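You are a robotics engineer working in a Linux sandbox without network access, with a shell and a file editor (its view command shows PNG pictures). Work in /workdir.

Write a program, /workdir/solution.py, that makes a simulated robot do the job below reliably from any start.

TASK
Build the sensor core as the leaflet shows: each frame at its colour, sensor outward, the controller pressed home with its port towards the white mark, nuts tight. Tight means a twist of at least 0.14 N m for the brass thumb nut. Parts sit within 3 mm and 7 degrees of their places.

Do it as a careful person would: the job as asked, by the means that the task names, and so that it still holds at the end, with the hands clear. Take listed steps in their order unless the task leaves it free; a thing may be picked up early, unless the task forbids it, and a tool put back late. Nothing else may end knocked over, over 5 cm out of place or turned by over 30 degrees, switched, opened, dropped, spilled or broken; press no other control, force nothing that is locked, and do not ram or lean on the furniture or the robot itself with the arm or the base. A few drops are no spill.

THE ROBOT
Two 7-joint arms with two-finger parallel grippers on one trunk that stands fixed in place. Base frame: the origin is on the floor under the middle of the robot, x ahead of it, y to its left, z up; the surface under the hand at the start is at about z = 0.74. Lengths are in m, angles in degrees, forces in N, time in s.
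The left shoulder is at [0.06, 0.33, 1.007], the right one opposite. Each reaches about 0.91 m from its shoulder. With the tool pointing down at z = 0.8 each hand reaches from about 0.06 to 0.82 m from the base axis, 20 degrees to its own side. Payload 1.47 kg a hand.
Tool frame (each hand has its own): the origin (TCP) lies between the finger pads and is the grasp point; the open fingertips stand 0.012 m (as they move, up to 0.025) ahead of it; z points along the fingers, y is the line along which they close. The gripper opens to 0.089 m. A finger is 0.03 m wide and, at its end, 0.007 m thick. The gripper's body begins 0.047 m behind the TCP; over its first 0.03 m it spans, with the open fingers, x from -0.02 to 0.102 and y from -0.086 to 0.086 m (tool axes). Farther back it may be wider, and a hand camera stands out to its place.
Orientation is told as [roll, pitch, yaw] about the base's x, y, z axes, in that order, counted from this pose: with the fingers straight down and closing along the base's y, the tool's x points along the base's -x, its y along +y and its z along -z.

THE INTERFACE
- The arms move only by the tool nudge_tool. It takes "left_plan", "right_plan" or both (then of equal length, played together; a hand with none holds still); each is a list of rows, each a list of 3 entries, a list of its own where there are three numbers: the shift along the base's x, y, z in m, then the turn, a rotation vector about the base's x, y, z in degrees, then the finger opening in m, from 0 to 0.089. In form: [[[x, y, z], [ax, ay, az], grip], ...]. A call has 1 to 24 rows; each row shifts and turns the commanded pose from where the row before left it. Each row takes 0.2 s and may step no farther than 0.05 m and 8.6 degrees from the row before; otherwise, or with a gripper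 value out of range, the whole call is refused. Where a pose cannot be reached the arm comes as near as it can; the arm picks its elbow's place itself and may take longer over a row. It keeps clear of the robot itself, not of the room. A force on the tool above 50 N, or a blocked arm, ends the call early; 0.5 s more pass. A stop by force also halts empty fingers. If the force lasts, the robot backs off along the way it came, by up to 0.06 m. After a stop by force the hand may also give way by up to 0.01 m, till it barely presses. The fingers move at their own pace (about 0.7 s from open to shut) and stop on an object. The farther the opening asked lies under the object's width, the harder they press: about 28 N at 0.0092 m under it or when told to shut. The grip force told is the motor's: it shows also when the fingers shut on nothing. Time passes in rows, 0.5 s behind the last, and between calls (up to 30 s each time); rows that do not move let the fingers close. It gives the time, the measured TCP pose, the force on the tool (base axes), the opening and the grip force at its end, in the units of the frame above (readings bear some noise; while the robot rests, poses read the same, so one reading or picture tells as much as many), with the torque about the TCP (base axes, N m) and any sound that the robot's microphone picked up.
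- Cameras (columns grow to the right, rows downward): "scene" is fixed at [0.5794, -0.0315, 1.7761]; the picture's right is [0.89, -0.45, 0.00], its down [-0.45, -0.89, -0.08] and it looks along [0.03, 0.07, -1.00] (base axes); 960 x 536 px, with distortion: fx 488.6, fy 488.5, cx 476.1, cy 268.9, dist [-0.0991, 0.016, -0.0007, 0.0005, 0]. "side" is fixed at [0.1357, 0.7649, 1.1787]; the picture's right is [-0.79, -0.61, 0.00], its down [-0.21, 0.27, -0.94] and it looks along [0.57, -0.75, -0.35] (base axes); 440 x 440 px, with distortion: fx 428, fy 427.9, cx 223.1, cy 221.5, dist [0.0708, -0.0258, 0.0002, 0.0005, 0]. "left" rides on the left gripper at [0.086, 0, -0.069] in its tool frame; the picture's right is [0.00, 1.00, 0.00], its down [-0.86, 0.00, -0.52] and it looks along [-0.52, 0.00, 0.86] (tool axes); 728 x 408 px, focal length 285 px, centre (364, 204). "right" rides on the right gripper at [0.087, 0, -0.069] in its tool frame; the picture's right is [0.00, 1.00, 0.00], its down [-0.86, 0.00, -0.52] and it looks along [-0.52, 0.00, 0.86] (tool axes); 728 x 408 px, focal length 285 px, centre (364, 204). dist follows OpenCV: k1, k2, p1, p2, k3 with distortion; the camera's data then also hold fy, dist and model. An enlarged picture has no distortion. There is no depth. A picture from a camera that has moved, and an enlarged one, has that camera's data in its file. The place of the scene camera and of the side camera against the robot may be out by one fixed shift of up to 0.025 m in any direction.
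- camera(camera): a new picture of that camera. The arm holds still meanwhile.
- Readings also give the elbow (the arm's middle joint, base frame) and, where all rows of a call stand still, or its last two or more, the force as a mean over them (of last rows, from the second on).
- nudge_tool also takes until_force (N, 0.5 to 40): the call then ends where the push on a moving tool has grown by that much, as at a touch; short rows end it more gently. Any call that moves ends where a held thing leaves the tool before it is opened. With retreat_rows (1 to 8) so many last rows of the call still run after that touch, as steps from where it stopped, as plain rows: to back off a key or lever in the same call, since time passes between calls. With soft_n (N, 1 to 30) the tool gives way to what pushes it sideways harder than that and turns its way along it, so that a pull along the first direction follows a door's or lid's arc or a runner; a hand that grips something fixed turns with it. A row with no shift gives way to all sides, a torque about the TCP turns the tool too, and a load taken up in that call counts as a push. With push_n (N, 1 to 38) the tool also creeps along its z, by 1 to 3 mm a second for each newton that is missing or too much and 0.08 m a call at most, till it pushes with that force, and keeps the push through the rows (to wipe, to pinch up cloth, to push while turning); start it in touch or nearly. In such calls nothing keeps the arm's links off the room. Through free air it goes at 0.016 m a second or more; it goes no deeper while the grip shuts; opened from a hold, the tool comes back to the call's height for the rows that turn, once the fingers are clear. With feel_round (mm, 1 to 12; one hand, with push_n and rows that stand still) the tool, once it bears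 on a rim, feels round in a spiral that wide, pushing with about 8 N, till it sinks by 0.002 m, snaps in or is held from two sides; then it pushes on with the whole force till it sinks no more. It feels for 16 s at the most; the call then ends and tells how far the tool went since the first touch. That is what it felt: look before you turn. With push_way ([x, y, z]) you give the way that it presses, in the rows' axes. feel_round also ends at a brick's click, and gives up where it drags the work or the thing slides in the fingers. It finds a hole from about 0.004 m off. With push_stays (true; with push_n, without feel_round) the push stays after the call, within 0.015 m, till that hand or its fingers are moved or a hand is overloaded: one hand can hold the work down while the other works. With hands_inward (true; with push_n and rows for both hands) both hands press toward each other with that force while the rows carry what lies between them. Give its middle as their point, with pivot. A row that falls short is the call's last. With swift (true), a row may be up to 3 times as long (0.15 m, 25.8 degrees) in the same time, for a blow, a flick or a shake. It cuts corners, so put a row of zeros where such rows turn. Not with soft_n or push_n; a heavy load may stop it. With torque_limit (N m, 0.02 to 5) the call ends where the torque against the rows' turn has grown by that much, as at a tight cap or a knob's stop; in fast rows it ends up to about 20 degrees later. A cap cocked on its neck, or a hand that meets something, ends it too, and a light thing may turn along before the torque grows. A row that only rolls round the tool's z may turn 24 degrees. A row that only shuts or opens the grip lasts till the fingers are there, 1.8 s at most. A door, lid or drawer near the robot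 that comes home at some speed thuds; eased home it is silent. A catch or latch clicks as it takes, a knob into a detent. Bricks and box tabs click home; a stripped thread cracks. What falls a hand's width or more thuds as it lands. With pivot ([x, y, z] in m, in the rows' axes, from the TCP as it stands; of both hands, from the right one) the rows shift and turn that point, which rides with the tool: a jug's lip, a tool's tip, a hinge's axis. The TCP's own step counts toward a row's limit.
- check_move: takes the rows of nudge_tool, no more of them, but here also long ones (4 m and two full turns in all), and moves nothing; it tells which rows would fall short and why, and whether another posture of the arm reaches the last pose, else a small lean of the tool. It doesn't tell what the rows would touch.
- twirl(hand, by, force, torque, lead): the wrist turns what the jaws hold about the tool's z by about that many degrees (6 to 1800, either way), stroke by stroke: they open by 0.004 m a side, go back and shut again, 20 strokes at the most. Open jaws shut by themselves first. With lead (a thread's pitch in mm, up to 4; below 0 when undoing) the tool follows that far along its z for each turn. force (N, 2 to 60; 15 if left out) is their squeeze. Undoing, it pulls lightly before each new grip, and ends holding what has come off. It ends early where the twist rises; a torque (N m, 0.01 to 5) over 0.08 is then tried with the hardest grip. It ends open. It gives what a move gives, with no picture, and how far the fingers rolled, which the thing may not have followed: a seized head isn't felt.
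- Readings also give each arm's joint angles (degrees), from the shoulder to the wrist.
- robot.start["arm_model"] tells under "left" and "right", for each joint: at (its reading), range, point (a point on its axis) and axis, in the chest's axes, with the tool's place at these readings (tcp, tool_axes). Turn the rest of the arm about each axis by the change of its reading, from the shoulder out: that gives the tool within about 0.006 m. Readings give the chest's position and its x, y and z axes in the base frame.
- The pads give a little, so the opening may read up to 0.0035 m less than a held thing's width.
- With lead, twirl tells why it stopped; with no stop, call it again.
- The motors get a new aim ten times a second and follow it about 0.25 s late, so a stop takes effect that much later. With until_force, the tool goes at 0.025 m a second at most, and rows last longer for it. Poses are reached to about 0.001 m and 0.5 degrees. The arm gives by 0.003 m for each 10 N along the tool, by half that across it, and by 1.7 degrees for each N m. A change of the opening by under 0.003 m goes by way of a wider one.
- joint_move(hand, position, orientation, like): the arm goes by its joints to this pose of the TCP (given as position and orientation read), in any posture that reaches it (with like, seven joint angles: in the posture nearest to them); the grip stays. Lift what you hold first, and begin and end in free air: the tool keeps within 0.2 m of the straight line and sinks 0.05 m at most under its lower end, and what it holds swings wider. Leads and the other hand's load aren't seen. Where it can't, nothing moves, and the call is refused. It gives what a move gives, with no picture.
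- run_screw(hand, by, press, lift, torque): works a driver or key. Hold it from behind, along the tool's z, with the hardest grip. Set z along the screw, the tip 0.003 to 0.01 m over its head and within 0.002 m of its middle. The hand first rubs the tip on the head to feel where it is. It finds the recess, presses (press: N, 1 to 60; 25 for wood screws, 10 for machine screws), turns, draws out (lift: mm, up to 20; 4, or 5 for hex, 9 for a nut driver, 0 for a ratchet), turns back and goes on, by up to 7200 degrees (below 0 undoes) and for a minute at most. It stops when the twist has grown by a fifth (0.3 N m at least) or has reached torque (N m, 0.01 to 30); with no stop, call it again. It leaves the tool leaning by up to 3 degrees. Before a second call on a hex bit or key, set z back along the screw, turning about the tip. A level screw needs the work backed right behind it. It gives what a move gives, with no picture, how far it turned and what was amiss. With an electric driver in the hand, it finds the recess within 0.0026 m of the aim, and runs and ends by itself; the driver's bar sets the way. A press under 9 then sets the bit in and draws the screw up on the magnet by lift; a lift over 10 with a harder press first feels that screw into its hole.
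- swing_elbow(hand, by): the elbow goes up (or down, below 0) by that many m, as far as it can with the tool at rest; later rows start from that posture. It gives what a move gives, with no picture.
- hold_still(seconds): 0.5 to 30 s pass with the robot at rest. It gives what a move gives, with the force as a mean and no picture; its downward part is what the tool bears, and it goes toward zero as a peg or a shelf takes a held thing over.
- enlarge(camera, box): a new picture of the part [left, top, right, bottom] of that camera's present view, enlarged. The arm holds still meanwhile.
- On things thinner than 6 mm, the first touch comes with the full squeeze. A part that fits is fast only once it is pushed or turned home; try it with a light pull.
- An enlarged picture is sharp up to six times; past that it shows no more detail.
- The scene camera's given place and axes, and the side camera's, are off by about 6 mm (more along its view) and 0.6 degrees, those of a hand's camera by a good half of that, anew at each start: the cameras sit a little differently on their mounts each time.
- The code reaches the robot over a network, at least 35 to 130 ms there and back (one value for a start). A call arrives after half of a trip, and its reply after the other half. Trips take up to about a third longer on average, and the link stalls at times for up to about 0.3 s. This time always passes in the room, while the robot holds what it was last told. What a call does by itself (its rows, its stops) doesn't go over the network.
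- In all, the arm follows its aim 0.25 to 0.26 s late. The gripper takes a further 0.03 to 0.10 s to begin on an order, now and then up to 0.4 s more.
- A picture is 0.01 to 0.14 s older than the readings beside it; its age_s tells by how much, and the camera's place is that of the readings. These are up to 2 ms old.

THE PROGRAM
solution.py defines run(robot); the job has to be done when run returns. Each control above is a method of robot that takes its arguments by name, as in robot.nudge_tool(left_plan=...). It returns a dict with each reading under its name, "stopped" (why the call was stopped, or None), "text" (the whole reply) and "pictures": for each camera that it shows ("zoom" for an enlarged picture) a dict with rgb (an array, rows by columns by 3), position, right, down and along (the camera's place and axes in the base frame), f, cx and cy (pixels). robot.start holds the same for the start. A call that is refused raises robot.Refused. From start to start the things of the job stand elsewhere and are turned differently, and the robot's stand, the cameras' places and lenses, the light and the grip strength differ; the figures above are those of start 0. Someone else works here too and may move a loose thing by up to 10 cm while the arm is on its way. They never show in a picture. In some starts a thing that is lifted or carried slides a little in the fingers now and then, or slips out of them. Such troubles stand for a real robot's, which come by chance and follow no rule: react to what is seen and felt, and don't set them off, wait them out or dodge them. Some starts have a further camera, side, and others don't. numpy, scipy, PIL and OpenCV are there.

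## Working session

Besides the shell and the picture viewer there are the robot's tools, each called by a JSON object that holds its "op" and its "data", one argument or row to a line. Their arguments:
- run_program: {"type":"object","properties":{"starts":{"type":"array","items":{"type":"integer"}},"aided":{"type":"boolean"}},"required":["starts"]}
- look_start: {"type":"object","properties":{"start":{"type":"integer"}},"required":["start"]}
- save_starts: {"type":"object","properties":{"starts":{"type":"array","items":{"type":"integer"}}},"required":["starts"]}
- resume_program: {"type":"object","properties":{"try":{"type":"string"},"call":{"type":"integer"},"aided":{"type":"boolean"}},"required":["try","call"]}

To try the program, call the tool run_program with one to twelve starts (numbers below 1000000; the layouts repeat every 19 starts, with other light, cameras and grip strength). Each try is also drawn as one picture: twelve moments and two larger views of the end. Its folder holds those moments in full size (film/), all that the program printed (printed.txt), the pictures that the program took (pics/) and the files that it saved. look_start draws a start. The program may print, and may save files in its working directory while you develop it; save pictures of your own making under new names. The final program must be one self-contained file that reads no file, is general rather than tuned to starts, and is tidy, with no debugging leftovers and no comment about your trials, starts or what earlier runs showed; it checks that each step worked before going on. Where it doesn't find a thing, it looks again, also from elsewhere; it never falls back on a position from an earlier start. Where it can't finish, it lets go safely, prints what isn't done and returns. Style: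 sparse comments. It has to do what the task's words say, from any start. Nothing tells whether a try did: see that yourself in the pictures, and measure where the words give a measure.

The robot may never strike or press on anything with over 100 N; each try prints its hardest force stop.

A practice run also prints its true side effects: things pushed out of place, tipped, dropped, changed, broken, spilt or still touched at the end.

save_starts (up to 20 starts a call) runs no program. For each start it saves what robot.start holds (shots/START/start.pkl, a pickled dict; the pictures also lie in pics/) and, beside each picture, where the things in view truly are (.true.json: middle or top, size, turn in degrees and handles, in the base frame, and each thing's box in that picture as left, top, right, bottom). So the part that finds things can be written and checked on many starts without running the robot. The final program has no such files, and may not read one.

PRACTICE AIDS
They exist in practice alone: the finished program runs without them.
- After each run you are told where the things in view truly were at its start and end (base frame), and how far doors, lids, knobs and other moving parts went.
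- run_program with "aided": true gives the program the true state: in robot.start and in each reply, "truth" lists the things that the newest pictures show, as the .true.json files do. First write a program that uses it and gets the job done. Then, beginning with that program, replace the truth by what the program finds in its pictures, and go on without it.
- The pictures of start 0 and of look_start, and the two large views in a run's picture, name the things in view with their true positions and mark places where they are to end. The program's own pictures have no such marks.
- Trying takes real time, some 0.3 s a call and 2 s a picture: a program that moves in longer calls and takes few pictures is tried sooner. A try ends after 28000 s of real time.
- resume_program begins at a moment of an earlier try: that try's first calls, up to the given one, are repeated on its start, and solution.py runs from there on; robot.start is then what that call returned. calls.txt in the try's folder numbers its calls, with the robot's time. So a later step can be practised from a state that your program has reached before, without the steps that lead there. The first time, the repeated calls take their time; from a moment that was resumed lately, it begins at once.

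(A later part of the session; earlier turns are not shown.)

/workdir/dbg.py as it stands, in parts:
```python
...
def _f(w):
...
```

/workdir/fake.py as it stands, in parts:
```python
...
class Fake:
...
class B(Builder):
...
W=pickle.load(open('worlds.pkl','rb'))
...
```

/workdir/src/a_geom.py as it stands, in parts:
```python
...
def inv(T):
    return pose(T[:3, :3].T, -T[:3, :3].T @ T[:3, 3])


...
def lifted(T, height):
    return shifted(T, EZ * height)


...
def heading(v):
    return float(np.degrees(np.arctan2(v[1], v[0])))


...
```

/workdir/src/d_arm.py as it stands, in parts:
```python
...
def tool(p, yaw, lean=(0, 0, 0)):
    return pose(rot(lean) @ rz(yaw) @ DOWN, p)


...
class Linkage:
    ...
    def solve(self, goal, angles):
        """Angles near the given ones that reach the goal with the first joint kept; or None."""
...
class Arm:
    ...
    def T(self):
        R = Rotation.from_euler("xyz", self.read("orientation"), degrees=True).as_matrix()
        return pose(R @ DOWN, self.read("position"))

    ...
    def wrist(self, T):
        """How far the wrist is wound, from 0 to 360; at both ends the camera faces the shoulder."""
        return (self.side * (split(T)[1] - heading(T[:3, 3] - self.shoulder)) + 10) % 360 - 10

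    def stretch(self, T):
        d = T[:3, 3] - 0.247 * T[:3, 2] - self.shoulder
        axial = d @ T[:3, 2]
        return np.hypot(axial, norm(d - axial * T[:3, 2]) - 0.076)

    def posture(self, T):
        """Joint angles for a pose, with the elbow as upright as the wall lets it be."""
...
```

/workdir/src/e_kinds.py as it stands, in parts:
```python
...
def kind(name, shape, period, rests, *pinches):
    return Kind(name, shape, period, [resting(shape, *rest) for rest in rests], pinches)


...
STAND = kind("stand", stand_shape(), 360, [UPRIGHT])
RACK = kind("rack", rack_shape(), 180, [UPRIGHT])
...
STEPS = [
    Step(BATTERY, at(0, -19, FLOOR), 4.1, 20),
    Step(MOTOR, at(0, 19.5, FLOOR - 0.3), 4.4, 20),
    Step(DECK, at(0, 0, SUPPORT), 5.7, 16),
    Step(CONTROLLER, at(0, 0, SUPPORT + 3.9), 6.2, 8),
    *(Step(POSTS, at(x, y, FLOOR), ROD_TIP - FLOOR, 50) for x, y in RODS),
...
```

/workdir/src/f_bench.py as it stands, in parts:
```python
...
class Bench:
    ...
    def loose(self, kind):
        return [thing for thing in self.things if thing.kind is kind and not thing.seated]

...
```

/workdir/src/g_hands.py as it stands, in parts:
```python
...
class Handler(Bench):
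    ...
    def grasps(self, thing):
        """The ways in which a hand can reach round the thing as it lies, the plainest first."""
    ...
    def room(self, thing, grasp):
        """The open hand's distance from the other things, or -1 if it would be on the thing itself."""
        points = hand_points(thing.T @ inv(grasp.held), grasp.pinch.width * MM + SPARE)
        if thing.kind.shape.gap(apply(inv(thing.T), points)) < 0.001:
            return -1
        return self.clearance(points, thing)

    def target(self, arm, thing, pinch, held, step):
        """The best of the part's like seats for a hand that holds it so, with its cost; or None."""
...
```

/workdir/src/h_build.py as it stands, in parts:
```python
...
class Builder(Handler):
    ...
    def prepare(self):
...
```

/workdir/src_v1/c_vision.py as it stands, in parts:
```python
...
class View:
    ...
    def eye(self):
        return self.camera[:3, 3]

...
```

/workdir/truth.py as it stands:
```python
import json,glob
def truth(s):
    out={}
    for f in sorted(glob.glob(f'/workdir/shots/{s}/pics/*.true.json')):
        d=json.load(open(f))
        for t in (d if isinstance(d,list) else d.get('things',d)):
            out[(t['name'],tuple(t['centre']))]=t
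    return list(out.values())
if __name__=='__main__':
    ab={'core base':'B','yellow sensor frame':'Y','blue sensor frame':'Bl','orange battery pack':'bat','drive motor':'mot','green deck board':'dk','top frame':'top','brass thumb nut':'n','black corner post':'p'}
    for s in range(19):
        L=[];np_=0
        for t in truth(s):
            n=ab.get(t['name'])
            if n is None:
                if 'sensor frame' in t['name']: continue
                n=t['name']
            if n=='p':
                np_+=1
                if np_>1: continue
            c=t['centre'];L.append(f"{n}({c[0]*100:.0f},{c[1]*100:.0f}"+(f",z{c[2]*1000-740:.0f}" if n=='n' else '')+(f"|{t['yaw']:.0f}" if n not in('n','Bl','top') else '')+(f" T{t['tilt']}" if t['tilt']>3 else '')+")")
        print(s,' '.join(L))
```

```bash
cd /workdir && cat src/b_models.py
```

```text
# ---------------------------------------------------------------- the parts, in mm

FLOOR, PLATE, ROD, ROD_TIP, SUPPORT, POST = 7.7, 8.5, 47.0, 106.0, 40.3, 84.0
SIDES = {"yellow": 0, "green": 90, "blue": 180, "red": 270}


def base_shape():
    s = Shape(2.5)
    s.solid(rect(-62, 62, -62, 62), 0, PLATE - 0.2)
    for strip in quarters([[59.9, 29.9], [51.3, 29.9], [51.3, -29.9], [59.9, -29.9]]):
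        s.paint(strip, PLATE, closed=False)
    for colour, spots in zip(SIDES, quarters([[56.5, -22], [56.5, 0], [56.5, 22]])):
        s.mark(colour, spots, PLATE)
    for x, y in quarters([ROD, ROD]):
        s.prism(circle(x, y, 2.8), PLATE, 93, "--")
        s.prism(circle(x, y, 3.0), 94, ROD_TIP - 2, "--")
    s.walls(rect(-32.2, 32.2, -33.7, -4.3), PLATE, PLATE + 3.3, hole=True)
    s.walls(np.array([[-35, -19], [-35, -36], [35, -36], [35, -19]]), PLATE, PLATE + 3.3, closed=False)
    s.walls(circle(0, 19.5, 18.25), PLATE, PLATE + 3.3, hole=True)
    s.walls(circle(0, 19.5, 20.3), PLATE, PLATE + 3.3)
    for x, y in ((38.5, 11), (-38.5, 0)):
        s.prism(rect(x - 3.4, x + 3.4, -17.9, 17.9), PLATE, SUPPORT, "-a")
        s.prism(circle(x, y, 1.9), SUPPORT, 46, "--")
    for bracket in quarters([[40.1, 60.4], [40.1, 56.6], [56.6, 56.6], [56.6, 40.1], [60.4, 40.1]]):
        s.walls(bracket, PLATE, PLATE + 3.9, closed=False)
    return s


def battery_shape():
    s = Shape()
    s.prism(rect(-31.2, 31.2, -13.7, 13.7, 3.2), 2.7, 13.6, "--")
    s.solid(rect(-28.5, 28.5, -11, 11), 0, 16.3)
    s.rolled(28.5, 11, 2.7, 13.6, 1)
    s.rolled(28.5, 11, 2.7, 2.7, -1)
    s.paint(rect(7.5, 26.6, -10.7, 10.7), 16.3)
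    s.mark("orange", [*rect(-24, -12, -7, 7), *rect(-6, 2, -7, 7)], 16.3)
    s.mark("orange", [*rect(-20, 20, -12.6, 12.6), (-30, 0)], 15.5)
    s.mark("not orange", rect(12, 22, -6, 6), 16.3)
    s.mark("not orange", [*rect(-18, 18, -23, 23), (-41, 0), (41, 0)], 8)
    return s


def motor_shape():
    s = Shape(1.5)
    s.prism(circle(0, 0, 17.4), 0, 18)
    s.solid(rect(-12.5, 12.5, -12.5, 12.5), 22.6, 24.2)
    for i in (-1, 1):
        s.prism(rect(*sorted((i * 7.3, i * 13.1)), -5.05, 5.05), 24.2, 27.6, "-a")
        s.paint(circle(0, i * 9.6, 3.2), 24.7)
        s.mark("not dark", [(i * 10.2, -2), (i * 10.2, 2)], 27.6)
        for j in (-1, 1):
            ear = [(i * 11.9, j * 11.5) + 4.7 * towards(heading((i, j)) + a)[:2] for a in range(-90, 91, 20)]
            s.paint(np.array(ear), 24.2, closed=False)
            s.solid(circle(i * 11.9, j * 11.5, 4.6), 22.6, 24.2)
    s.mark("dark", [*rect(-8, 8, -10, 10), *rect(-3, 3, -3, 3)], 24.2)
    s.mark("dark", quarters([15, 0]), 18)
    s.mark("not dark", quarters([26, 0]) + quarters([20, 20]), 12)
    return s


def deck_shape():
    s = Shape()
    s.prism(rect(-43, 43, -22, 22, 2), 0, 1.6, "-a")
    s.paint(circle(38.6, 11, 2.35), 1.6)
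    s.paint(circle(-38.6, 0, 2.35), 1.6)
    s.paint(np.array([[42.3, 5.6], [28.3, 5.6], [28.3, -20.4], [42.3, -20.4]]), 1.6, closed=False)
    s.prism(rect(-20, 20, 11, 14.5), 1.6, 10.1)
    s.prism(rect(-20, 20, -14.5, -11), 1.6, 10.1)
    s.mark("green", [*rect(-37, -28, -15, 15), (-33, 8), (-33, -8), (0, 0), (31, 17), (-12, 19), (12, -19)], 1.6)
    s.mark("not green", rect(32, 38, -15, 0), 1.6)
    s.mark("not green", [*rect(-25, 25, -30, 30), (-51, 0), (51, 0)], 1.6)
    return s


def controller_shape():
    s = Shape(1.5)
    s.prism(rect(-25.9, 25.9, -14.55, 14.55, 2), 8, 9.6)
    s.prism(rect(-18.5, -1.15, -7.85, 7.85), 9.6, 12.7, "-a")
    s.prism(rect(20.4, 26.4, -3.9, 3.9), 9.6, 12.2, "-a")
    for i in (-1, 1):
        s.solid(rect(-19, 19, i * 12.7 - 1.2, i * 12.7 + 1.2), 0, 8)
        for j in (-1, 1):
            s.paint(circle(i * 23.2, j * 11.85, 1.4), 9.6)
    s.mark("dark", [*rect(3, 10, -8, 8), *rect(-22.5, 15, -5, 5), (6, 0), (12, 0)], 9.6)
    s.mark("not dark", rect(-14, -6, -4, 4), 12.7)
    s.mark("not dark", [*rect(-15, 15, -23, 23), (-34, 0), (34, 0)], 5)
    return s


def post_shape():
    s = Shape(1.2)
    s.solid(rect(-8.9, 8.9, -8.9, 8.9), 0, POST)
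    for z, face in ((POST, EZ), (0, -EZ)):
        s.paint(circle(0, 0, 3.3), z, face)
        for notch in quarters([[8.9, -1.5], [4.9, -1.5], [4.9, 1.5], [8.9, 1.5]]):
            s.paint(notch, z, face, closed=False)
        for k, i in product(range(4), (-1, 1)):
            R = rz(90 * k)
            s.edge(R @ [8.9, i * 1.8, z], R @ [8.9, i * 8.1, z], face, R @ EX)
    s.step = 3.5
    s.walls(rect(-8.9, 8.9, -8.9, 8.9, 0.8), 0, POST, "--")
    for z in (8, 30, 54, 76):
        s.mark("dark", quarters([9.4, 0]), z)
    s.mark("not dark", quarters([21, 0]), -2)
    s.mark("not dark", quarters([21, 0]), POST + 2)
    return s


def frame_shape(colour):
    """Lies in the xy plane, its top towards y and its sensor towards z."""
    s = Shape(2.5)
    s.walls(np.vstack(quarters([[41.5, -26.5], [41.5, 26.5]])), -1, 1, "aa")
    corner = [[41.5, 26.5], [26.5, 41.5], [25.5, 33.2], [33.2, 25.5]]
    for block in [*quarters(rect(33.2, 41.5, -26.5, 26.5)), *quarters(corner), rect(-14.9, 14.9, -11.9, 11.9)]:
        s.solid(block, -1, 1)
    for z, face in ((1, EZ), (-1, -EZ)):
        for line in ([[33.2, -22], [33.2, 22]], [[19.65, 16], [27.65, 24]], [[16, 19.65], [24, 27.65]]):
            for copy in quarters(line):
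                s.paint(copy, z, face, closed=False)
        for i in (-1, 1):
            s.edge([i * 14.9, -10, z], [i * 14.9, 10, z], face)
            s.edge([-9, i * 11.9, z], [9, i * 11.9, z], face)
        s.mark(colour, np.vstack(quarters([[37.3, -18], [37.3, 18]])), z * 1.4 - 0.4)
    s.mark(colour, rect(-7, 7, -4, 4), -1.8)
    s.mark("not " + colour, rect(-7, 7, -4, 4), 2.7)
    s.step = 1.5
    s.prism(rect(-12.7, 12.7, -8.7, 8.7, 2.5), 1, 2.7, "-a")
    return s


def top_shape():
    s = Shape(2.5)
    for line in ([[51.5, -34], [51.5, 34]], [[42.7, -32], [42.7, 32]], [[56.9, 39], [56.9, 54.9]],
                 [[54.9, 56.9], [39, 56.9]], [[22.7, 19], [37.7, 34]], [[19, 22.7], [34, 37.7]]):
        for copy in quarters(line):
            s.paint(copy, 3, closed=False)
    for x, y in quarters([ROD, ROD]):
        s.paint(circle(x, y, 3.55), 3)
    for block in quarters(rect(42.7, 51.5, -37, 37)) + quarters(rect(37, 56.9, 37, 56.9)):
        s.solid(block, 0, 3)
    s.prism(circle(0, 0, 21.8), 3, 5.8)
    s.prism(circle(0, 0, 11), 5.8, 29.1, "-o")
    s.mark("dark", quarters([17, 0]) + quarters([12, 12]), 5.8)
    s.mark("dark", quarters([5, 5]), 29.1)
    s.mark("not dark", quarters([33, 0]) + quarters([24, 24]), 3)
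    return s


def nut_shape():
    s = Shape(1.5)
    s.prism(circle(0, 0, 11), 3.3, 12.2)
    s.prism(circle(0, 0, 7), 0, 2.7, "a-")
    s.paint(circle(0, 0, 3.65), 12.8)
    s.paint(circle(0, 0, 3.65), 0, -EZ)
    s.mark("brass", quarters([8, 0]) + quarters([5, 5]), 12.8)
    s.mark("brass", quarters([9, 0]) + quarters([6.5, 6.5]), 2.4)
    s.mark("not brass", quarters([18, 0]) + quarters([13, 13]), 7)
    return s


def stand_shape():
    s = Shape(4)
    s.prism(rect(-52, 52, -96, 96), 0, 8, "oa")
    for y in (-72, -24, 24, 72):
        s.prism(circle(-24, y, 2.4), 8, 14, "--")
        s.mark("dark", [(24, y)], 30)
        s.mark("dark", [(24, y)], 80)
    s.mark("beige", [(x, y) for x in (-45, -2, 45) for y in (-89, -48, 0, 48, 89)], 8)
    s.mark("not beige", [*rect(-64, 64, -60, 60), *rect(-30, 30, -108, 108)], 4)
    return s


def rack_shape():
    s = Shape(4)
    s.prism(rect(-49, 49, -88, 88), 0, 21.5, "aa")
    s.mark("beige", [(x, y) for x in (-43, 43) for y in (-82, -44, 0, 44, 82)], 21.5)
    s.mark("not beige", [*rect(-66, 66, -60, 60), *rect(-30, 30, -105, 105)], 10)
    for y in (-67, -23, 21, 65):
        s.mark("vivid", [(-15, y), (15, y)], 83)
    return s


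@lru_cache
def hand_shape(gap):
    """The gripper in its tool frame, open by a whole number of millimetres."""
    s, inner, tip = Shape(), gap / 2, fingertip(gap * MM) / MM
    for i in (-1, 1):
        for half, thick, back, front in ((15, 6.5, 10, 0), (15, 12.5, 41, 10), (9, 21, 65, 36)):
            s.solid(rect(-half, half, *sorted((i * inner, i * (inner + thick)))), tip - back, tip - front)
    s.solid(rect(-8, 8, -54 - 0.4 * gap, 54 + 0.4 * gap), -77, -37)
    s.solid(rect(-21, 21, -46, 46), -77, -47)
    s.solid(rect(-40, 40, -50, 50, 20), -200, -77)
    s.solid(rect(20, 106, -16, 16), -115, -66)
    return s


def fingertip(gap):
    """How far the fingertips stand ahead of the TCP."""
    return np.interp(gap / MM, (30, 45, 60, 75, 89), (25, 23.5, 21, 17, 12)) * MM
```

```bash
cd /workdir && cat src/a_geom.py; cat dev.py
```

```text
"""Builds the sensor core: finds each part by its edges, picks it up and seats it."""
from dataclasses import dataclass
from functools import cached_property, lru_cache
from itertools import chain, permutations, product

import cv2
import numpy as np
from scipy.spatial.transform import Rotation

MM = 1e-3
TABLE = 0.74
EX, EY, EZ = np.eye(3)
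DOWN = np.diag([-1.0, 1.0, -1.0])


class Trouble(Exception):
    """A move did not work; it is worth another try."""


class Lost(Exception):
    """The job cannot go on."""


# ---------------------------------------------------------------- geometry

def rot(vector):
    return cv2.Rodrigues(np.radians(np.asarray(vector, float)))[0]


def rotvec(R):
    return Rotation.from_matrix(R).as_rotvec(degrees=True)


def rz(angle):
    return rot(EZ * angle)


def pose(R=None, p=(0, 0, 0)):
    T = np.eye(4)
    if R is not None:
        T[:3, :3] = R
    T[:3, 3] = p
    return T


def at(x=0.0, y=0.0, z=0.0, yaw=0.0):
    """A pose from millimetres and a heading."""
    return pose(rz(yaw), np.array([x, y, z]) * MM)


def inv(T):
    return pose(T[:3, :3].T, -T[:3, :3].T @ T[:3, 3])


def apply(T, points):
    return np.asarray(points) @ T[:3, :3].T + T[:3, 3]


def shifted(T, shift):
    return pose(T[:3, :3], T[:3, 3] + shift)


def lifted(T, height):
    return shifted(T, EZ * height)


def turned(T, vector, about):
    R = rot(vector)
    return pose(R @ T[:3, :3], about + R @ (T[:3, 3] - about))


def unit(v):
    return v / np.maximum(np.linalg.norm(v, axis=-1, keepdims=True), 1e-12)


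def norm(v):
    return float(np.linalg.norm(v))


def wrap(angle, period=360.0):
    return (angle + period / 2) % period - period / 2


def heading(v):
    return float(np.degrees(np.arctan2(v[1], v[0])))


def towards(angle):
    return rz(angle)[:, 0]


def between(a, b):
    return float(np.degrees(np.arccos(np.clip(unit(a) @ unit(b), -1, 1))))


def rect(x0, x1, y0, y1, radius=0.0):
    if not radius:
        return np.array([[x0, y0], [x1, y0], [x1, y1], [x0, y1]], float)
    centres = rect(x0 + radius, x1 - radius, y0 + radius, y1 - radius)
    return np.array([c + radius * towards(180 + 90 * k + a)[:2]
                     for k, c in enumerate(centres) for a in (0, 30, 60, 90)])


def circle(x, y, radius):
    n = int(np.clip(radius * 3, 12, 48))
    return np.array([(x, y) + radius / np.cos(np.pi / n) * towards(360 * k / n)[:2] for k in range(n)])


def quarters(points):
    return [np.asarray(points, float) @ rz(90 * k)[:2, :2].T for k in range(4)]


def sides(polygon):
    return zip(polygon, np.roll(polygon, -1, 0))


class Shape:
    """The edges that show in a picture and the convex solids that hide or block, built in mm."""

    def __init__(self, step=2.0):
        self.step, self.rows, self.solids, self.marks = step, [], [], []

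    def edge(self, a, b, face, other=None, smooth=False):
        a, b = np.array(a, float), np.array(b, float)
        count = max(1, int(norm(b - a) / self.step + 0.37))
        for k in range(count):
            point = (a + (b - a) * (k + 0.5) / count) * MM
            self.rows.append([*point, *unit(b - a), *face, *(face if other is None else other), smooth])

    def paint(self, polygon, z, face=EZ, closed=True):
        for a, b in list(sides(polygon))[:None if closed else -1]:
            self.edge([*a, z], [*b, z], face)

    def mark(self, colour, spots, z):
        self.marks += [(colour, np.array([x, y, z + 0.4]) * MM) for x, y in spots]

    def walls(self, polygon, z0, z1, rims="oo", hole=False, closed=True):
        """Edges of an anticlockwise outline drawn out from z0 to z1.

        The lower and the upper rim each count always (a), only as the outline (o) or never (-).
        """
        along = unit(np.roll(polygon, -1, 0) - polygon)
        out = np.c_[along[:, 1], -along[:, 0], np.zeros(len(polygon))] * (-1 if hole else 1)
        for k, (a, b) in enumerate(list(sides(polygon))[:None if closed else -1]):
            for kind, z, face in zip(rims, (z0, z1), (-EZ, EZ)):
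                if kind != "-":
                    self.edge([*a, z], [*b, z], face, out[k], kind == "o")
            if not hole and z1 - z0 > 4:
                self.edge([*a, z0], [*a, z1], out[k - 1], out[k], True)

    def rolled(self, x, y, radius, z, up):
        """Outlines of the four rounded edges round a box's top or bottom."""
        for k, (reach, half) in enumerate(((x, y), (y, x)) * 2):
            R = rz(90 * k)
            for a in range(0, 91, 15):
                point, first, second = (rot(-EY * up * b)[:, 0] for b in (a, max(a - 7.5, 0), min(a + 7.5, 90)))
                middle = [reach, 0, z] + radius * point
                self.edge(R @ (middle - EY * half), R @ (middle + EY * half), R @ first, R @ second, True)

    def solid(self, polygon, z0, z1):
        polygon = polygon[::max(1, len(polygon) // 12)]
        along = unit(np.roll(polygon, -1, 0) - polygon)
        out = np.c_[along[:, 1], -along[:, 0], np.zeros(len(polygon))]
        limits = np.r_[(out[:, :2] * polygon).sum(1), z1, -z0]
        corners = np.array([[*p, z] for p in polygon for z in (z0, z1)])
        self.solids.append((np.vstack([out, EZ, -EZ]), limits * MM, corners * MM))

    def prism(self, polygon, z0, z1, rims="oo"):
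        self.walls(polygon, z0, z1, rims)
        self.solid(polygon, z0, z1)

    def include(self, other, T):
        """Takes in another shape's edges and solids at that pose."""
        R, rows = T[:3, :3], other.table
        self.rows += np.c_[apply(T, rows[:, :3]), rows[:, 3:12] @ np.kron(np.eye(3), R.T), rows[:, 12]].tolist()
        self.solids += [(normals @ R.T, limits + normals @ R.T @ T[:3, 3], apply(T, corners))
                        for normals, limits, corners in other.solids]

    @cached_property
    def table(self):
        return np.array(self.rows)

    @cached_property
    def corners(self):
        return np.vstack([s[2] for s in self.solids])

    @cached_property
    def middle(self):
        return (self.corners.min(0) + self.corners.max(0)) / 2

    @cached_property
    def radius(self):
        return np.linalg.norm(self.corners - self.middle, axis=1).max()

    @cached_property
    def skin(self):
        """Points over the solids' surfaces."""
        points = []
        for _, _, corners in self.solids:
            low, high = corners[::2], corners[1::2]
            ring = np.vstack([np.linspace(a, b, int(norm(b - a) / 0.004) + 1, endpoint=False)
                              for a, b in sides(low)])
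            height = high[0, 2] - low[0, 2]
            points += [ring + EZ * h for h in np.linspace(0, height, int(height / 0.005) + 2)]
            core = (ring[::2] + ring.mean(0)) / 2
            points += [core, core + EZ * height]
        return np.vstack(points)

    def hides(self, points, eye, margin):
        hidden = np.zeros(len(points), bool)
        if not (np.linalg.norm(np.cross(unit(points - eye), self.middle - eye), axis=1) < self.radius + margin).any():
            return hidden
        for normals, limits, _ in self.solids:
            room = limits + margin - points @ normals.T
            rate = (eye - points) @ normals.T
            t = room / np.where(np.abs(rate) < 1e-9, 1e-9, rate)
            enter = np.where(rate <= -1e-9, t, 0).max(1)
            leave = np.where(rate > -1e-9, t, 1).min(1)
            hidden |= np.maximum(enter, 0) < leave
        return hidden

    def gap(self, points):
        """About how far the nearest of the points is from the solids."""
        return min((points @ normals.T - limits).max(1).min() for normals, limits, _ in self.solids)

    def seen(self, T, eye, hiders=(), most=700):
        """Edge points in sight from the eye, with their directions, in the base frame."""
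        rows = self.table
        local = apply(inv(T), eye)
        ray = unit(local - rows[:, :3])
        first, second = (ray * rows[:, 6:9]).sum(1) > 0.02, (ray * rows[:, 9:12]).sum(1) > 0.02
        keep = np.where(rows[:, 12] > 0, first ^ second, first | second)
        rows = rows[keep & (np.abs((ray * rows[:, 3:6]).sum(1)) < 0.96)]
        if len(rows) > most:
            rows = rows[np.linspace(0, len(rows) - 1, most).astype(int)]
        rows = rows[~self.hides(rows[:, :3], local, -0.25 * MM)]
        points, along = apply(T, rows[:, :3]), rows[:, 3:6] @ T[:3, :3].T
        for shape, where in hiders:
            back = inv(where)
            free = ~shape.hides(apply(back, points), apply(back, eye), 0.3 * MM)
            points, along = points[free], along[free]
        return points, along

import glob,pickle,inspect,time
for f in sorted(glob.glob('/workdir/src/[a-y]_*.py')): exec(compile(open(f).read(),f,'exec'))
exec(open('/workdir/dbg.py').read())
def note(*w): print(*map(_f,w))
def snap(*a): pass
np.set_printoptions(suppress=True,linewidth=170,precision=3)
def given(pic,off=0):
    u,_,vt=np.linalg.svd(np.array([pic['right'],pic['down'],pic['along']]).T)
    return pose(u@vt,np.array(pic['position'])-off)
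def draw(view,items,crop=True,scale=1,hiders=(),size=None):
    im=(255*(view.rgb[...,::-1]/255.)**.7).astype(np.uint8);us=[]
    for sh,T in items:
        _,u,n,_=view.outline(sh,T,hiders);us.append(u)
    U=np.vstack(us) if us else np.zeros((0,2))
    x0=y0=0
    if crop and len(U):
        x0,y0=np.maximum(U.min(0)-25,0).astype(int);x1,y1=(U.max(0)+25).astype(int);im=im[y0:y1,x0:x1]
    if size: scale=min(size[0]/im.shape[1],size[1]/im.shape[0])
    im=cv2.resize(im,None,fx=scale,fy=scale,interpolation=cv2.INTER_CUBIC)
    for p in U: cv2.circle(im,tuple((((p-[x0,y0])*scale-.5)*16).astype(int)),16,(255,0,255),-1,cv2.LINE_AA,4)
    return im
def tile(ims,out,cols):
    h=max(i.shape[0] for i in ims);w=max(i.shape[1] for i in ims)
    M=np.zeros((((len(ims)+cols-1)//cols)*h,cols*w,3),np.uint8)
    for k,i in enumerate(ims): M[(k//cols)*h:(k//cols)*h+i.shape[0],(k%cols)*w:(k%cols)*w+i.shape[1]]=i
    cv2.imwrite(out,M)
def show(T): return f"{np.round(T[:3,3]*1e3,2)} yaw {heading(T[:3,0]):.2f} z {np.round(T[:3,2],3)}"
def dims(builder,sets,free,reaches=(1.2,.8,.5,.4,.3),**fixed):
    """sets: list of [T,views,play]; fits named dimensions"""
    par={k:v.default for k,v in inspect.signature(builder).parameters.items()};par.update(fixed);p0=dict(par)
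    for reach in np.array(reaches)*MM:
        sh=builder(**par);D=[(builder(**{**par,k:par[k]+1e-4}).table[:,:3]-sh.table[:,:3])/1e-4 for k in free]
        rows=[];ns=len(sets)
        for i,(T,views,play) in enumerate(sets):
            for v in views:
                P,N,o,w=v.match(sh,T,reach);loc=apply(inv(T),P)
                ix=((loc[:,None]-sh.table[None,:,:3])**2).sum(-1).argmin(1)
                J=np.zeros((len(P),6*ns));J[:,6*i:6*i+6]=twist_rows(P,N,T[:3,3],np.eye(3))
                rows.append(np.c_[J,np.array([((d[ix]@T[:3,:3].T)*N).sum(1) for d in D]).T,o,w])
        rows=np.vstack(rows)
        st=np.r_[np.concatenate([1/(np.array(s[2],float)*[MM,MM,MM,1,1,1])**2 for s in sets]),np.ones(len(free))*.25]
        x=robust_solve(rows[:,:-2],rows[:,-2],rows[:,-1],reach,st,np.r_[np.zeros(6*ns),[par[k]-p0[k] for k in free]])
        for i,s in enumerate(sets): s[0]=twisted(s[0],x[6*i:6*i+6],s[0][:3,3],np.eye(3))
        for k,d in zip(free,x[6*ns:]): par[k]+=d
    print(builder.__name__,{k:round(float(par[k]),2) for k in free})
    return builder(**par),par
def V(d): return View(d,d['camera'].copy())
def multi(pairs,views,reaches=(5,3,2,1.2,.8,.5)):
    """mount calibration from several level things"""
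    n=len(pairs);st=1/np.array([0.02,0.02,0.002,0.5,0.5,10]*n+[.005]*3+[.6]*3)**2
    g=[v.camera for v in views];x=np.zeros(6*n+6);now=[T for _,T in pairs]
    for reach in np.array(reaches)*MM:
        rows=[]
        for i,(sh,T) in enumerate(pairs):
            for v in views:
                P,N,o,w=v.match(sh,now[i],reach,[(pairs[j][0],now[j]) for j in range(n) if j!=i])
                J=np.zeros((len(P),6*n));J[:,6*i:6*i+6]=twist_rows(P,N,T[:3,3],np.eye(3))
                rows.append(np.c_[J,-twist_rows(P,N,v.eye,v.camera[:3,:3]),o,w])
        rows=np.vstack(rows);x=x+robust_solve(rows[:,:-2],rows[:,-2],rows[:,-1],reach,st,x)
        now=[twisted(T,x[6*i:6*i+6],T[:3,3],np.eye(3)) for i,(_,T) in enumerate(pairs)];m=pose(rot(x[-3:]),x[-6:-3])
        for v,c in zip(views,g): v.camera=c@m
    return m,now
from truth import truth
def scene_view(s):
    p=pickle.load(open(f'/workdir/shots/{s}/start.pkl','rb'))['pictures']['scene']
    K=np.array([[p['f'],0,p['cx']-.5],[0,p.get('fy',p['f']),p['cy']-.5],[0,0,1]])
    K2=np.array([[2*p['f'],0,2*p['cx']-.5],[0,2*p['f'],2*p['cy']-.5],[0,0,1]]);h,w=p['rgb'].shape[:2]
    m=cv2.initUndistortRectifyMap(K,np.array(p.get('dist',[0]*5),float),None,K2,(2*w,2*h),cv2.CV_32FC1)
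    return View(dict(rgb=cv2.remap(p['rgb'],*m,cv2.INTER_CUBIC),f=2*p['f'],cx=2*p['cx'],cy=2*p['cy']),given(p))
def true_pose(t):
    c=np.array(t['centre'])*1e3;n=t['name']
    if 'sensor' in n: return n.split()[0],at(*c,t['yaw'])@pose(rot(EX*90))
    k={'core base':'base','black corner post':'post','orange battery pack':'battery','drive motor':'motor','green deck board':'deck','top frame':'top','brass thumb nut':'nut'}[n]
    return k,at(c[0],c[1],t['foot_top_z'][0]*1e3,t['yaw'])
def load(path):
    """views, things, world of a snap"""
    d=pickle.load(open(path,'rb'));views=[]
    for v in d['views']:
        hid=[]
        for solids,T in v['hiders']:
            s=Shape();s.solids=solids;hid.append((s,T))
        views.append(View(dict(rgb=cv2.imdecode(v['jpg'],1),f=v['f'],cx=v['cx'],cy=v['cy']),v['camera'],hid))
    K={k.name:k for k in [BASE,BATTERY,MOTOR,DECK,CONTROLLER,POSTS,TOP,NUT,STAND,RACK,*FRAMES.values()]}
    return views,[Thing(K[n],T) for n,T in d['things']],[Thing(K[n],T,0.6,m,s) for n,T,s,m in d['world']]
import json
def pic(path):
    d=json.load(open(path.replace('.png','.json')));d['rgb']=cv2.imread(path)[...,::-1].copy()
    return View(d,given(d))
def anchor(view,shape,T,hiders=()):
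    """corrects a view's camera so that the shape is at T"""
    _,P,_,_=None,None,None,None
    mid=apply(T,shape.middle)
    f=sweep(shape,[turned(T,EZ*a,mid) for a in(-2,0,2)],[view],grid(.03,.0015),.0015,hiders,keep=3)
    s,P=max((fit(shape,P,[view],(9,9,9,2,2,2),hiders=hiders,reaches=(2.5,1.6,1,.6,.4,.3)) for _,P in f),key=lambda f:f[0])
    view.camera=T@inv(P)@view.camera
    return s
def ortho(view,T,x0,x1,y0,y1,z,ppm=12):
    x,y=np.meshgrid(np.arange(x0,x1,1/ppm),np.arange(y1,y0,-1/ppm))
    u=view.project(apply(T,np.stack([x,y,np.full_like(x,z)],-1)*MM))
    im=cv2.remap(view.rgb,(u-.5).astype(np.float32),None,cv2.INTER_CUBIC)
    im=(255*(im[...,::-1]/255.)**.55).astype(np.uint8)
    for a in range(int(np.ceil(x0/5))*5,int(x1),5):
        c=int((a-x0)*ppm);cv2.line(im,(c,0),(c,8),(0,255,255));cv2.putText(im,str(a),(c-8,20),0,.35,(0,255,255))
    for a in range(int(np.ceil(y0/5))*5,int(y1),5):
        c=int((y1-a)*ppm);cv2.line(im,(0,c),(8,c),(0,255,255));cv2.putText(im,str(a),(10,c+4),0,.35,(0,255,255))
    return im
```

```bash
cd /workdir && cat > t14.py <<'EOF'
from fake import *
import fake
for n in (2,4,5,8,10):
    r=Fake(n);b=B(r);r.b=b;b.world=W[n];b.picks=[]
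    b.prepare()
    print(n,'core',_f(b.core.T),'rack',_f(b.loose(RACK)[0].T),'stand',_f(b.loose(STAND)[0].T))
    for st in STEPS[:8]:
        t=b.loose(st.kind)[0];t.T=b.core.T@st.seat;t.seated=True
    for st in STEPS[8:12]:
        t=b.loose(st.kind)[0];out=[]
        for g in b.grasps(t):
            T0=t.T@inv(g.held);T1=b.core.T@st.seat@inv(g.held)
            if g.cost>=40 or round(g.cost)not in(0,14,28,36): continue
            out.append(f"{g.arm.name[0]}{g.cost:.0f} w{g.arm.wrist(T0):.0f}>{g.arm.wrist(T1):.0f} s{g.arm.stretch(T0):.2f}>{g.arm.stretch(lifted(T1,.13)):.2f} {'ok' if b.target(g.arm,t,g.pinch,g.held,st) else '--'} r{b.room(t,g)*1e3:.0f}")
        print('  ',st.kind.name,_f(t.T),out[:6])
        t.T=b.core.T@st.seat;t.seated=True
EOF
python3 t14.py
```

```text
Traceback (most recent call last):
  File "/workdir/t14.py", line 6, in <module>
    print(n,'core',_f(b.core.T),'rack',_f(b.loose(RACK)[0].T),'stand',_f(b.loose(STAND)[0].T))
                   ^^
NameError: name '_f' is not defined. Did you mean: 'f'?
```

```bash
cd /workdir && sed -i 's/^import fake$/import fake\nfrom dev import _f/' t14.py && python3 t14.py
```

```text
2 core (530.0,70.0,740.0|-38.0) rack (494.5,291.0,740.0|-1.0) stand (587.5,-170.5,740.0|1.2)
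   blue frame (493.0,225.0,786.0|-1.0 t90.0) ['l0 w193>80 s0.38>0.47 ok r20', 'l14 w193>80 s0.31>0.48 ok r14', 'r14 w233>-7 s0.60>0.64 -- r14', 'l14 w193>81 s0.44>0.46 ok r14', 'r14 w53>173 s0.60>0.64 ok r14', 'l28 w192>81 s0.38>0.47 ok r16']
   green frame (494.0,269.0,786.0|-1.0 t90.0) ['l0 w187>346 s0.37>0.52 -- r20', 'l14 w187>346 s0.31>0.58 -- r14', 'l14 w187>346 s0.44>0.45 -- r14', 'l28 w187>346 s0.38>0.51 -- r16', 'l28 w187>346 s0.37>0.52 -- r15', 'l28 w187>346 s0.25>0.64 -- r14']
   red frame (495.0,313.0,786.0|-1.0 t90.0) ['l0 w181>176 s0.37>0.50 ok r20', 'l14 w181>176 s0.30>0.44 ok r14', 'l14 w181>176 s0.43>0.57 ok r14', 'l28 w181>176 s0.37>0.51 ok r16', 'l28 w181>176 s0.36>0.50 ok r15', 'l28 w181>176 s0.25>0.37 ok r14']
   yellow frame (496.0,357.0,786.0|-1.0 t90.0) ['l0 w175>262 s0.37>0.55 ok r30', 'l14 w175>262 s0.30>0.54 ok r30', 'l14 w175>261 s0.44>0.56 ok r30', 'l28 w176>261 s0.38>0.55 ok r30', 'l28 w175>262 s0.37>0.55 ok r30', 'l28 w175>262 s0.25>0.53 ok r30']
4 core (484.0,67.0,740.0|-154.0) rack (554.5,293.0,740.0|-28.0) stand (597.3,-149.7,740.0|1.6)
   blue frame (523.0,235.0,786.0|-28.0 t90.0) ['l0 w164>323 s0.40>0.50 -- r20', 'l14 w163>324 s0.34>0.55 -- r14', 'l14 w164>323 s0.47>0.44 -- r14', 'l28 w164>323 s0.41>0.50 -- r16', 'l28 w163>324 s0.40>0.50 -- r15', 'l28 w163>324 s0.29>0.60 -- r14']
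   green frame (544.0,274.0,786.0|-28.0 t90.0) ['l0 w159>240 s0.42>0.51 ok r19', 'l14 w158>241 s0.36>0.48 ok r13', 'l14 w159>240 s0.48>0.54 ok r13', 'l28 w159>240 s0.42>0.51 ok r16', 'l28 w158>241 s0.41>0.51 ok r15', 'l28 w158>241 s0.31>0.45 ok r13']
   red frame (565.0,312.0,786.0|-28.0 t90.0) ['l0 w154>55 s0.44>0.44 ok r20', 'l14 w154>54 s0.38>0.48 ok r14', 'l14 w154>55 s0.50>0.40 ok r14', 'l28 w154>55 s0.44>0.44 ok r16', 'l28 w154>54 s0.43>0.44 ok r15', 'l28 w154>54 s0.33>0.51 ok r14']
   yellow frame (586.0,351.0,786.0|-28.0 t90.0) ['l0 w150>153 s0.46>0.45 ok r30', 'l14 w150>152 s0.40>0.39 ok r30', 'l14 w150>153 s0.52>0.51 ok r30', 'l28 w150>153 s0.46>0.46 ok r30', 'l28 w149>152 s0.45>0.45 ok r30', 'l28 w149>152 s0.35>0.34 ok r30']
5 core (408.0,136.0,740.0|65.0) rack (474.0,357.5,740.0|21.0) stand (495.4,-137.1,740.0|-6.4)
   blue frame (497.0,296.0,786.0|21.0 t90.0) ['l0 w205>191 s0.37>0.39 ok r19', 'l0 w25>11 s0.37>0.39 -- r19', 'l14 w206>191 s0.31>0.33 ok r14', 'l14 w205>191 s0.43>0.45 ok r14', 'l14 w25>11 s0.43>0.45 -- r14', 'l14 w26>11 s0.31>0.33 -- r14']
   green frame (482.0,337.0,786.0|21.0 t90.0) ['l0 w200>95 s0.35>0.35 ok r20', 'l14 w200>94 s0.29>0.34 ok r14', 'l14 w200>95 s0.42>0.35 ok r14', 'l28 w200>96 s0.36>0.35 ok r15', 'l28 w200>94 s0.35>0.35 ok r16', 'l28 w200>94 s0.24>0.34 ok r14']
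   red frame (466.0,378.0,786.0|21.0 t90.0) ['l0 w194>274 s0.34>0.43 ok r19', 'l14 w194>274 s0.28>0.43 ok r14', 'l14 w194>273 s0.41>0.42 ok r14', 'l28 w194>273 s0.35>0.43 ok r16', 'l28 w194>274 s0.34>0.43 ok r15', 'l28 w195>275 s0.22>0.44 ok r14']
   yellow frame (451.0,419.0,786.0|21.0 t90.0) ['l0 w188>-3 s0.33>0.39 -- r30', 'l14 w188>-3 s0.27>0.45 -- r30', 'l14 w188>-3 s0.40>0.32 -- r30', 'l28 w188>-3 s0.34>0.38 -- r30', 'l28 w188>-3 s0.33>0.39 -- r30', 'l28 w188>-3 s0.21>0.50 -- r30']
8 core (445.0,84.0,740.0|137.0) rack (423.2,319.0,740.0|-26.0) stand (551.5,-118.3,740.0|3.6)
   blue frame (394.0,260.0,786.0|-26.0 t90.0) ['l0 w166>261 s0.28>0.48 ok r19', 'r0 w266>175 s0.61>0.53 ok r19', 'l14 w166>261 s0.21>0.47 ok r14', 'l14 w166>260 s0.34>0.49 ok r14', 'l28 w166>260 s0.28>0.48 ok r16', 'r28 w266>175 s0.61>0.54 ok r16']
   green frame (414.0,299.0,786.0|-26.0 t90.0) ['l0 w159>175 s0.29>0.43 ok r20', 'l14 w159>175 s0.23>0.36 ok r14', 'l14 w159>175 s0.35>0.49 ok r14', 'l28 w159>176 s0.30>0.44 ok r15', 'l28 w159>175 s0.29>0.43 ok r16', 'l28 w159>175 s0.18>0.30 ok r14']
   red frame (433.0,339.0,786.0|-26.0 t90.0) ['l0 w153>344 s0.31>0.45 -- r20', 'l14 w152>344 s0.25>0.51 -- r13', 'l14 w153>344 s0.37>0.38 -- r13', 'l28 w153>344 s0.31>0.44 -- r16', 'l28 w152>344 s0.30>0.45 -- r16', 'l28 w152>344 s0.20>0.56 -- r13']
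   yellow frame (452.0,378.0,786.0|-26.0 t90.0) ['l0 w147>78 s0.33>0.40 ok r30', 'l14 w147>78 s0.27>0.41 ok r30', 'l14 w147>79 s0.39>0.38 ok r30', 'l28 w147>79 s0.33>0.40 ok r30', 'l28 w147>78 s0.33>0.40 ok r30', 'l28 w146>77 s0.23>0.42 ok r30']
10 core (550.0,30.0,740.0|176.0) rack (462.5,319.0,740.0|9.0) stand (551.3,-175.3,740.0|-8.8)
   blue frame (473.0,254.0,786.0|9.0 t90.0) ['l0 w199>295 s0.35>0.58 ok r20', 'l14 w200>296 s0.29>0.61 ok r14', 'r14 w226>127 s0.60>0.57 ok r14', 'l14 w199>295 s0.42>0.55 ok r14', 'r14 w46>307 s0.60>0.57 ok r14', 'l28 w199>295 s0.36>0.58 ok r15']
   green frame (466.0,297.0,786.0|9.0 t90.0) ['l0 w194>211 s0.34>0.56 ok r20', 'l14 w194>212 s0.28>0.51 ok r15', 'l14 w194>211 s0.41>0.62 ok r15', 'l28 w193>211 s0.35>0.57 ok r16', 'l28 w194>212 s0.34>0.56 ok r16', 'l28 w194>212 s0.22>0.45 ok r15']
   red frame (459.0,341.0,786.0|9.0 t90.0) ['l0 w187>23 s0.33>0.52 -- r20', 'l14 w187>23 s0.27>0.58 -- r14', 'l14 w187>23 s0.40>0.46 -- r14', 'l28 w187>23 s0.34>0.52 -- r15', 'l28 w188>23 s0.33>0.53 -- r16', 'l28 w188>23 s0.21>0.64 -- r14']
   yellow frame (452.0,384.0,786.0|9.0 t90.0) ['l0 w181>120 s0.33>0.50 ok r30', 'l14 w181>119 s0.26>0.47 ok r30', 'l14 w181>120 s0.40>0.54 ok r30', 'l28 w181>120 s0.34>0.51 ok r30', 'l28 w181>119 s0.33>0.50 ok r30', 'l28 w181>119 s0.21>0.44 ok r30']
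```

```bash
cd /workdir && cat > t15.py <<'EOF'
from fake import *
from dev import _f
r=Fake(2);b=B(r);r.b=b
print(r.start['arm_model']['left']['range'],r.start['arm_model']['right']['range'])
for a in b.arms:
  for p in ((.45,.08,.86),(.55,0,.86),(.55,0,.96),(.42,.14,.86)):
    p=np.array(p)*(1,a.side,1)
    for w in (0,340):
        T=tool(p,heading(p-a.shoulder)+a.side*w);q=a.posture(T)
        if q is None: print('none');continue
        out=[]
        for d in (-15,0,15):
            s=a.linkage.solve(T,q+np.eye(7)[0]*d);out.append(_f(np.round(s)) if s is not None else None)
        print(a.name,p,w,f"{a.stretch(T):.2f}",*out)
for n in range(19):
    d={k:T for k,T in W[n]}
    print(n,*[f"{k} {_f(d[k])}" for k in ('base','rack','stand')])
EOF
python3 t15.py
```

```text
[[-175.0, 175.0], [-116.0, 118.0], [-175.0, 175.0], [-3.0, 181.0], [-175.0, 175.0], [-95.0, 178.0], [-175.0, 175.0]] [[-175.0, 175.0], [-116.0, 118.0], [-175.0, 175.0], [-3.0, 181.0], [-175.0, 175.0], [-95.0, 178.0], [-175.0, 175.0]]
left [0.45 0.08 0.86] 0 0.40 [18.0 7.0 15.0 127.0 -3.0 46.0 -178.0] [33.0 7.0 0.00 127.0 0.00 46.0 -180.0] [48.0 7.0 -15.0 127.0 3.0 46.0 -182.0]
left [0.45 0.08 0.86] 340 0.40 [18.0 7.0 15.0 127.0 -3.0 46.0 162.0] [33.0 7.0 -0.00 127.0 0.00 46.0 160.0] [48.0 7.0 -15.0 127.0 3.0 46.0 158.0]
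left [0.55 0.   0.86] 0 0.52 [19.0 30.0 18.0 95.0 -11.0 56.0 -173.0] [34.0 29.0 0.00 95.0 -0.00 55.0 -180.0] [49.0 30.0 -18.0 95.0 11.0 56.0 -187.0]
left [0.55 0.   0.86] 340 0.52 [19.0 30.0 18.0 95.0 -11.0 56.0 167.0] [34.0 29.0 0.00 95.0 0.00 55.0 160.0] [49.0 30.0 -18.0 95.0 11.0 56.0 153.0]
left [0.55 0.   0.96] 0 0.55 [19.0 25.0 19.0 86.0 -8.0 70.0 -175.0] [34.0 24.0 0.00 87.0 -0.00 70.0 -180.0] [49.0 25.0 -19.0 86.0 8.0 70.0 -185.0]
left [0.55 0.   0.96] 340 0.55 [19.0 25.0 19.0 86.0 -8.0 70.0 165.0] [34.0 24.0 0.00 87.0 0.00 70.0 160.0] [49.0 25.0 -19.0 86.0 8.0 70.0 155.0]
left [0.42 0.14 0.86] 0 0.35 [13.0 -3.0 15.0 139.0 1.00 43.0 -181.0] [28.0 -3.0 0.00 139.0 0.00 43.0 -180.0] [43.0 -3.0 -15.0 139.0 -1.00 43.0 -179.0]
left [0.42 0.14 0.86] 340 0.35 [13.0 -3.0 15.0 139.0 1.00 43.0 159.0] [28.0 -3.0 -0.00 139.0 0.00 43.0 160.0] [43.0 -3.0 -15.0 139.0 -1.00 43.0 161.0]
right [ 0.45 -0.08  0.86] 0 0.40 [18.0 7.0 15.0 127.0 -3.0 46.0 -178.0] [33.0 7.0 -0.00 127.0 -0.00 46.0 -180.0] [48.0 7.0 -15.0 127.0 3.0 46.0 -182.0]
right [ 0.45 -0.08  0.86] 340 0.40 [18.0 7.0 15.0 127.0 -3.0 46.0 162.0] [33.0 7.0 -0.00 127.0 -0.00 46.0 160.0] [48.0 7.0 -15.0 127.0 3.0 46.0 158.0]
right [ 0.55 -0.    0.86] 0 0.52 [19.0 30.0 18.0 95.0 -11.0 56.0 -173.0] [34.0 29.0 -0.00 95.0 -0.00 55.0 -180.0] [49.0 30.0 -18.0 95.0 11.0 56.0 -187.0]
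right [ 0.55 -0.    0.86] 340 0.52 [19.0 30.0 18.0 95.0 -11.0 56.0 167.0] [34.0 29.0 -0.00 95.0 0.00 55.0 160.0] [49.0 30.0 -18.0 95.0 11.0 56.0 153.0]
right [ 0.55 -0.    0.96] 0 0.55 [19.0 25.0 19.0 86.0 -8.0 70.0 -175.0] [34.0 24.0 -0.00 87.0 -0.00 70.0 -180.0] [49.0 25.0 -19.0 86.0 8.0 70.0 -185.0]
right [ 0.55 -0.    0.96] 340 0.55 [19.0 25.0 19.0 86.0 -8.0 70.0 165.0] [34.0 24.0 -0.00 87.0 0.00 70.0 160.0] [49.0 25.0 -19.0 86.0 8.0 70.0 155.0]
right [ 0.42 -0.14  0.86] 0 0.35 [13.0 -3.0 15.0 139.0 1.00 43.0 -181.0] [28.0 -3.0 -0.00 139.0 -0.00 43.0 -180.0] [43.0 -3.0 -15.0 139.0 -1.00 43.0 -179.0]
right [ 0.42 -0.14  0.86] 340 0.35 [13.0 -3.0 15.0 139.0 1.00 43.0 159.0] [28.0 -3.0 -0.00 139.0 -0.00 43.0 160.0] [43.0 -3.0 -15.0 139.0 -1.00 43.0 161.0]
0 base (623.0,120.0,740.0|-177.0) rack (598.5,306.2,740.0|11.0) stand (637.0,-175.0,740.0|0.0)
1 base (590.0,-110.0,740.0|-79.0) rack (451.5,152.0,740.0|26.0) stand (426.2,-235.2,740.0|-8.0)
2 base (541.0,100.0,740.0|-38.0) rack (494.5,291.0,740.0|-1.0) stand (587.5,-170.5,740.0|1.2)
3 base (423.0,124.0,740.0|-79.0) rack (509.2,338.0,740.0|-2.0) stand (553.3,-159.8,740.0|-2.8)
4 base (484.0,67.0,740.0|-154.0) rack (554.5,293.0,740.0|-28.0) stand (597.3,-149.7,740.0|1.6)
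5 base (408.0,136.0,740.0|65.0) rack (474.0,357.5,740.0|21.0) stand (495.4,-137.1,740.0|-6.4)
6 base (616.0,-27.0,740.0|97.0) rack (473.0,195.5,740.0|35.0) stand (603.5,-302.1,740.0|-2.8)
7 base (686.0,15.0,740.0|-106.0) rack (555.8,202.0,740.0|2.0) stand (637.0,-275.0,740.0|0.0)
8 base (445.0,84.0,740.0|137.0) rack (423.2,319.0,740.0|-26.0) stand (551.5,-118.3,740.0|3.6)
9 base (568.0,82.0,740.0|17.0) rack (576.5,285.0,740.0|-16.0) stand (609.5,-220.5,740.0|3.6)
10 base (569.0,68.0,740.0|176.0) rack (462.5,319.0,740.0|9.0) stand (551.3,-175.3,740.0|-8.8)
11 base (424.0,57.0,740.0|-80.0) rack (508.5,296.8,740.0|-11.0) stand (486.1,-207.5,740.0|-20.8)
12 base (602.0,20.0,740.0|-87.0) rack (512.0,281.5,740.0|21.0) stand (587.0,-225.0,740.0|0.0)
13 base (497.0,36.0,740.0|-132.0) rack (503.5,296.5,740.0|6.0) stand (560.3,-196.8,740.0|4.4)
14 base (500.0,157.0,740.0|50.0) rack (558.8,361.0,740.0|-32.0) stand (603.8,-131.0,740.0|8.4)
15 base (525.0,115.0,740.0|-117.0) rack (522.0,319.0,740.0|4.0) stand (551.4,-213.3,740.0|6.8)
16 base (499.0,-86.0,740.0|43.0) rack (494.5,153.5,740.0|31.0) stand (464.0,-326.3,740.0|0.8)
17 base (511.0,117.0,740.0|-147.0) rack (535.0,302.0,740.0|0.0) stand (544.0,-160.3,740.0|-1.6)
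18 base (496.0,27.0,740.0|-55.0) rack (468.2,285.0,740.0|3.0) stand (537.8,-196.7,740.0|1.6)
```

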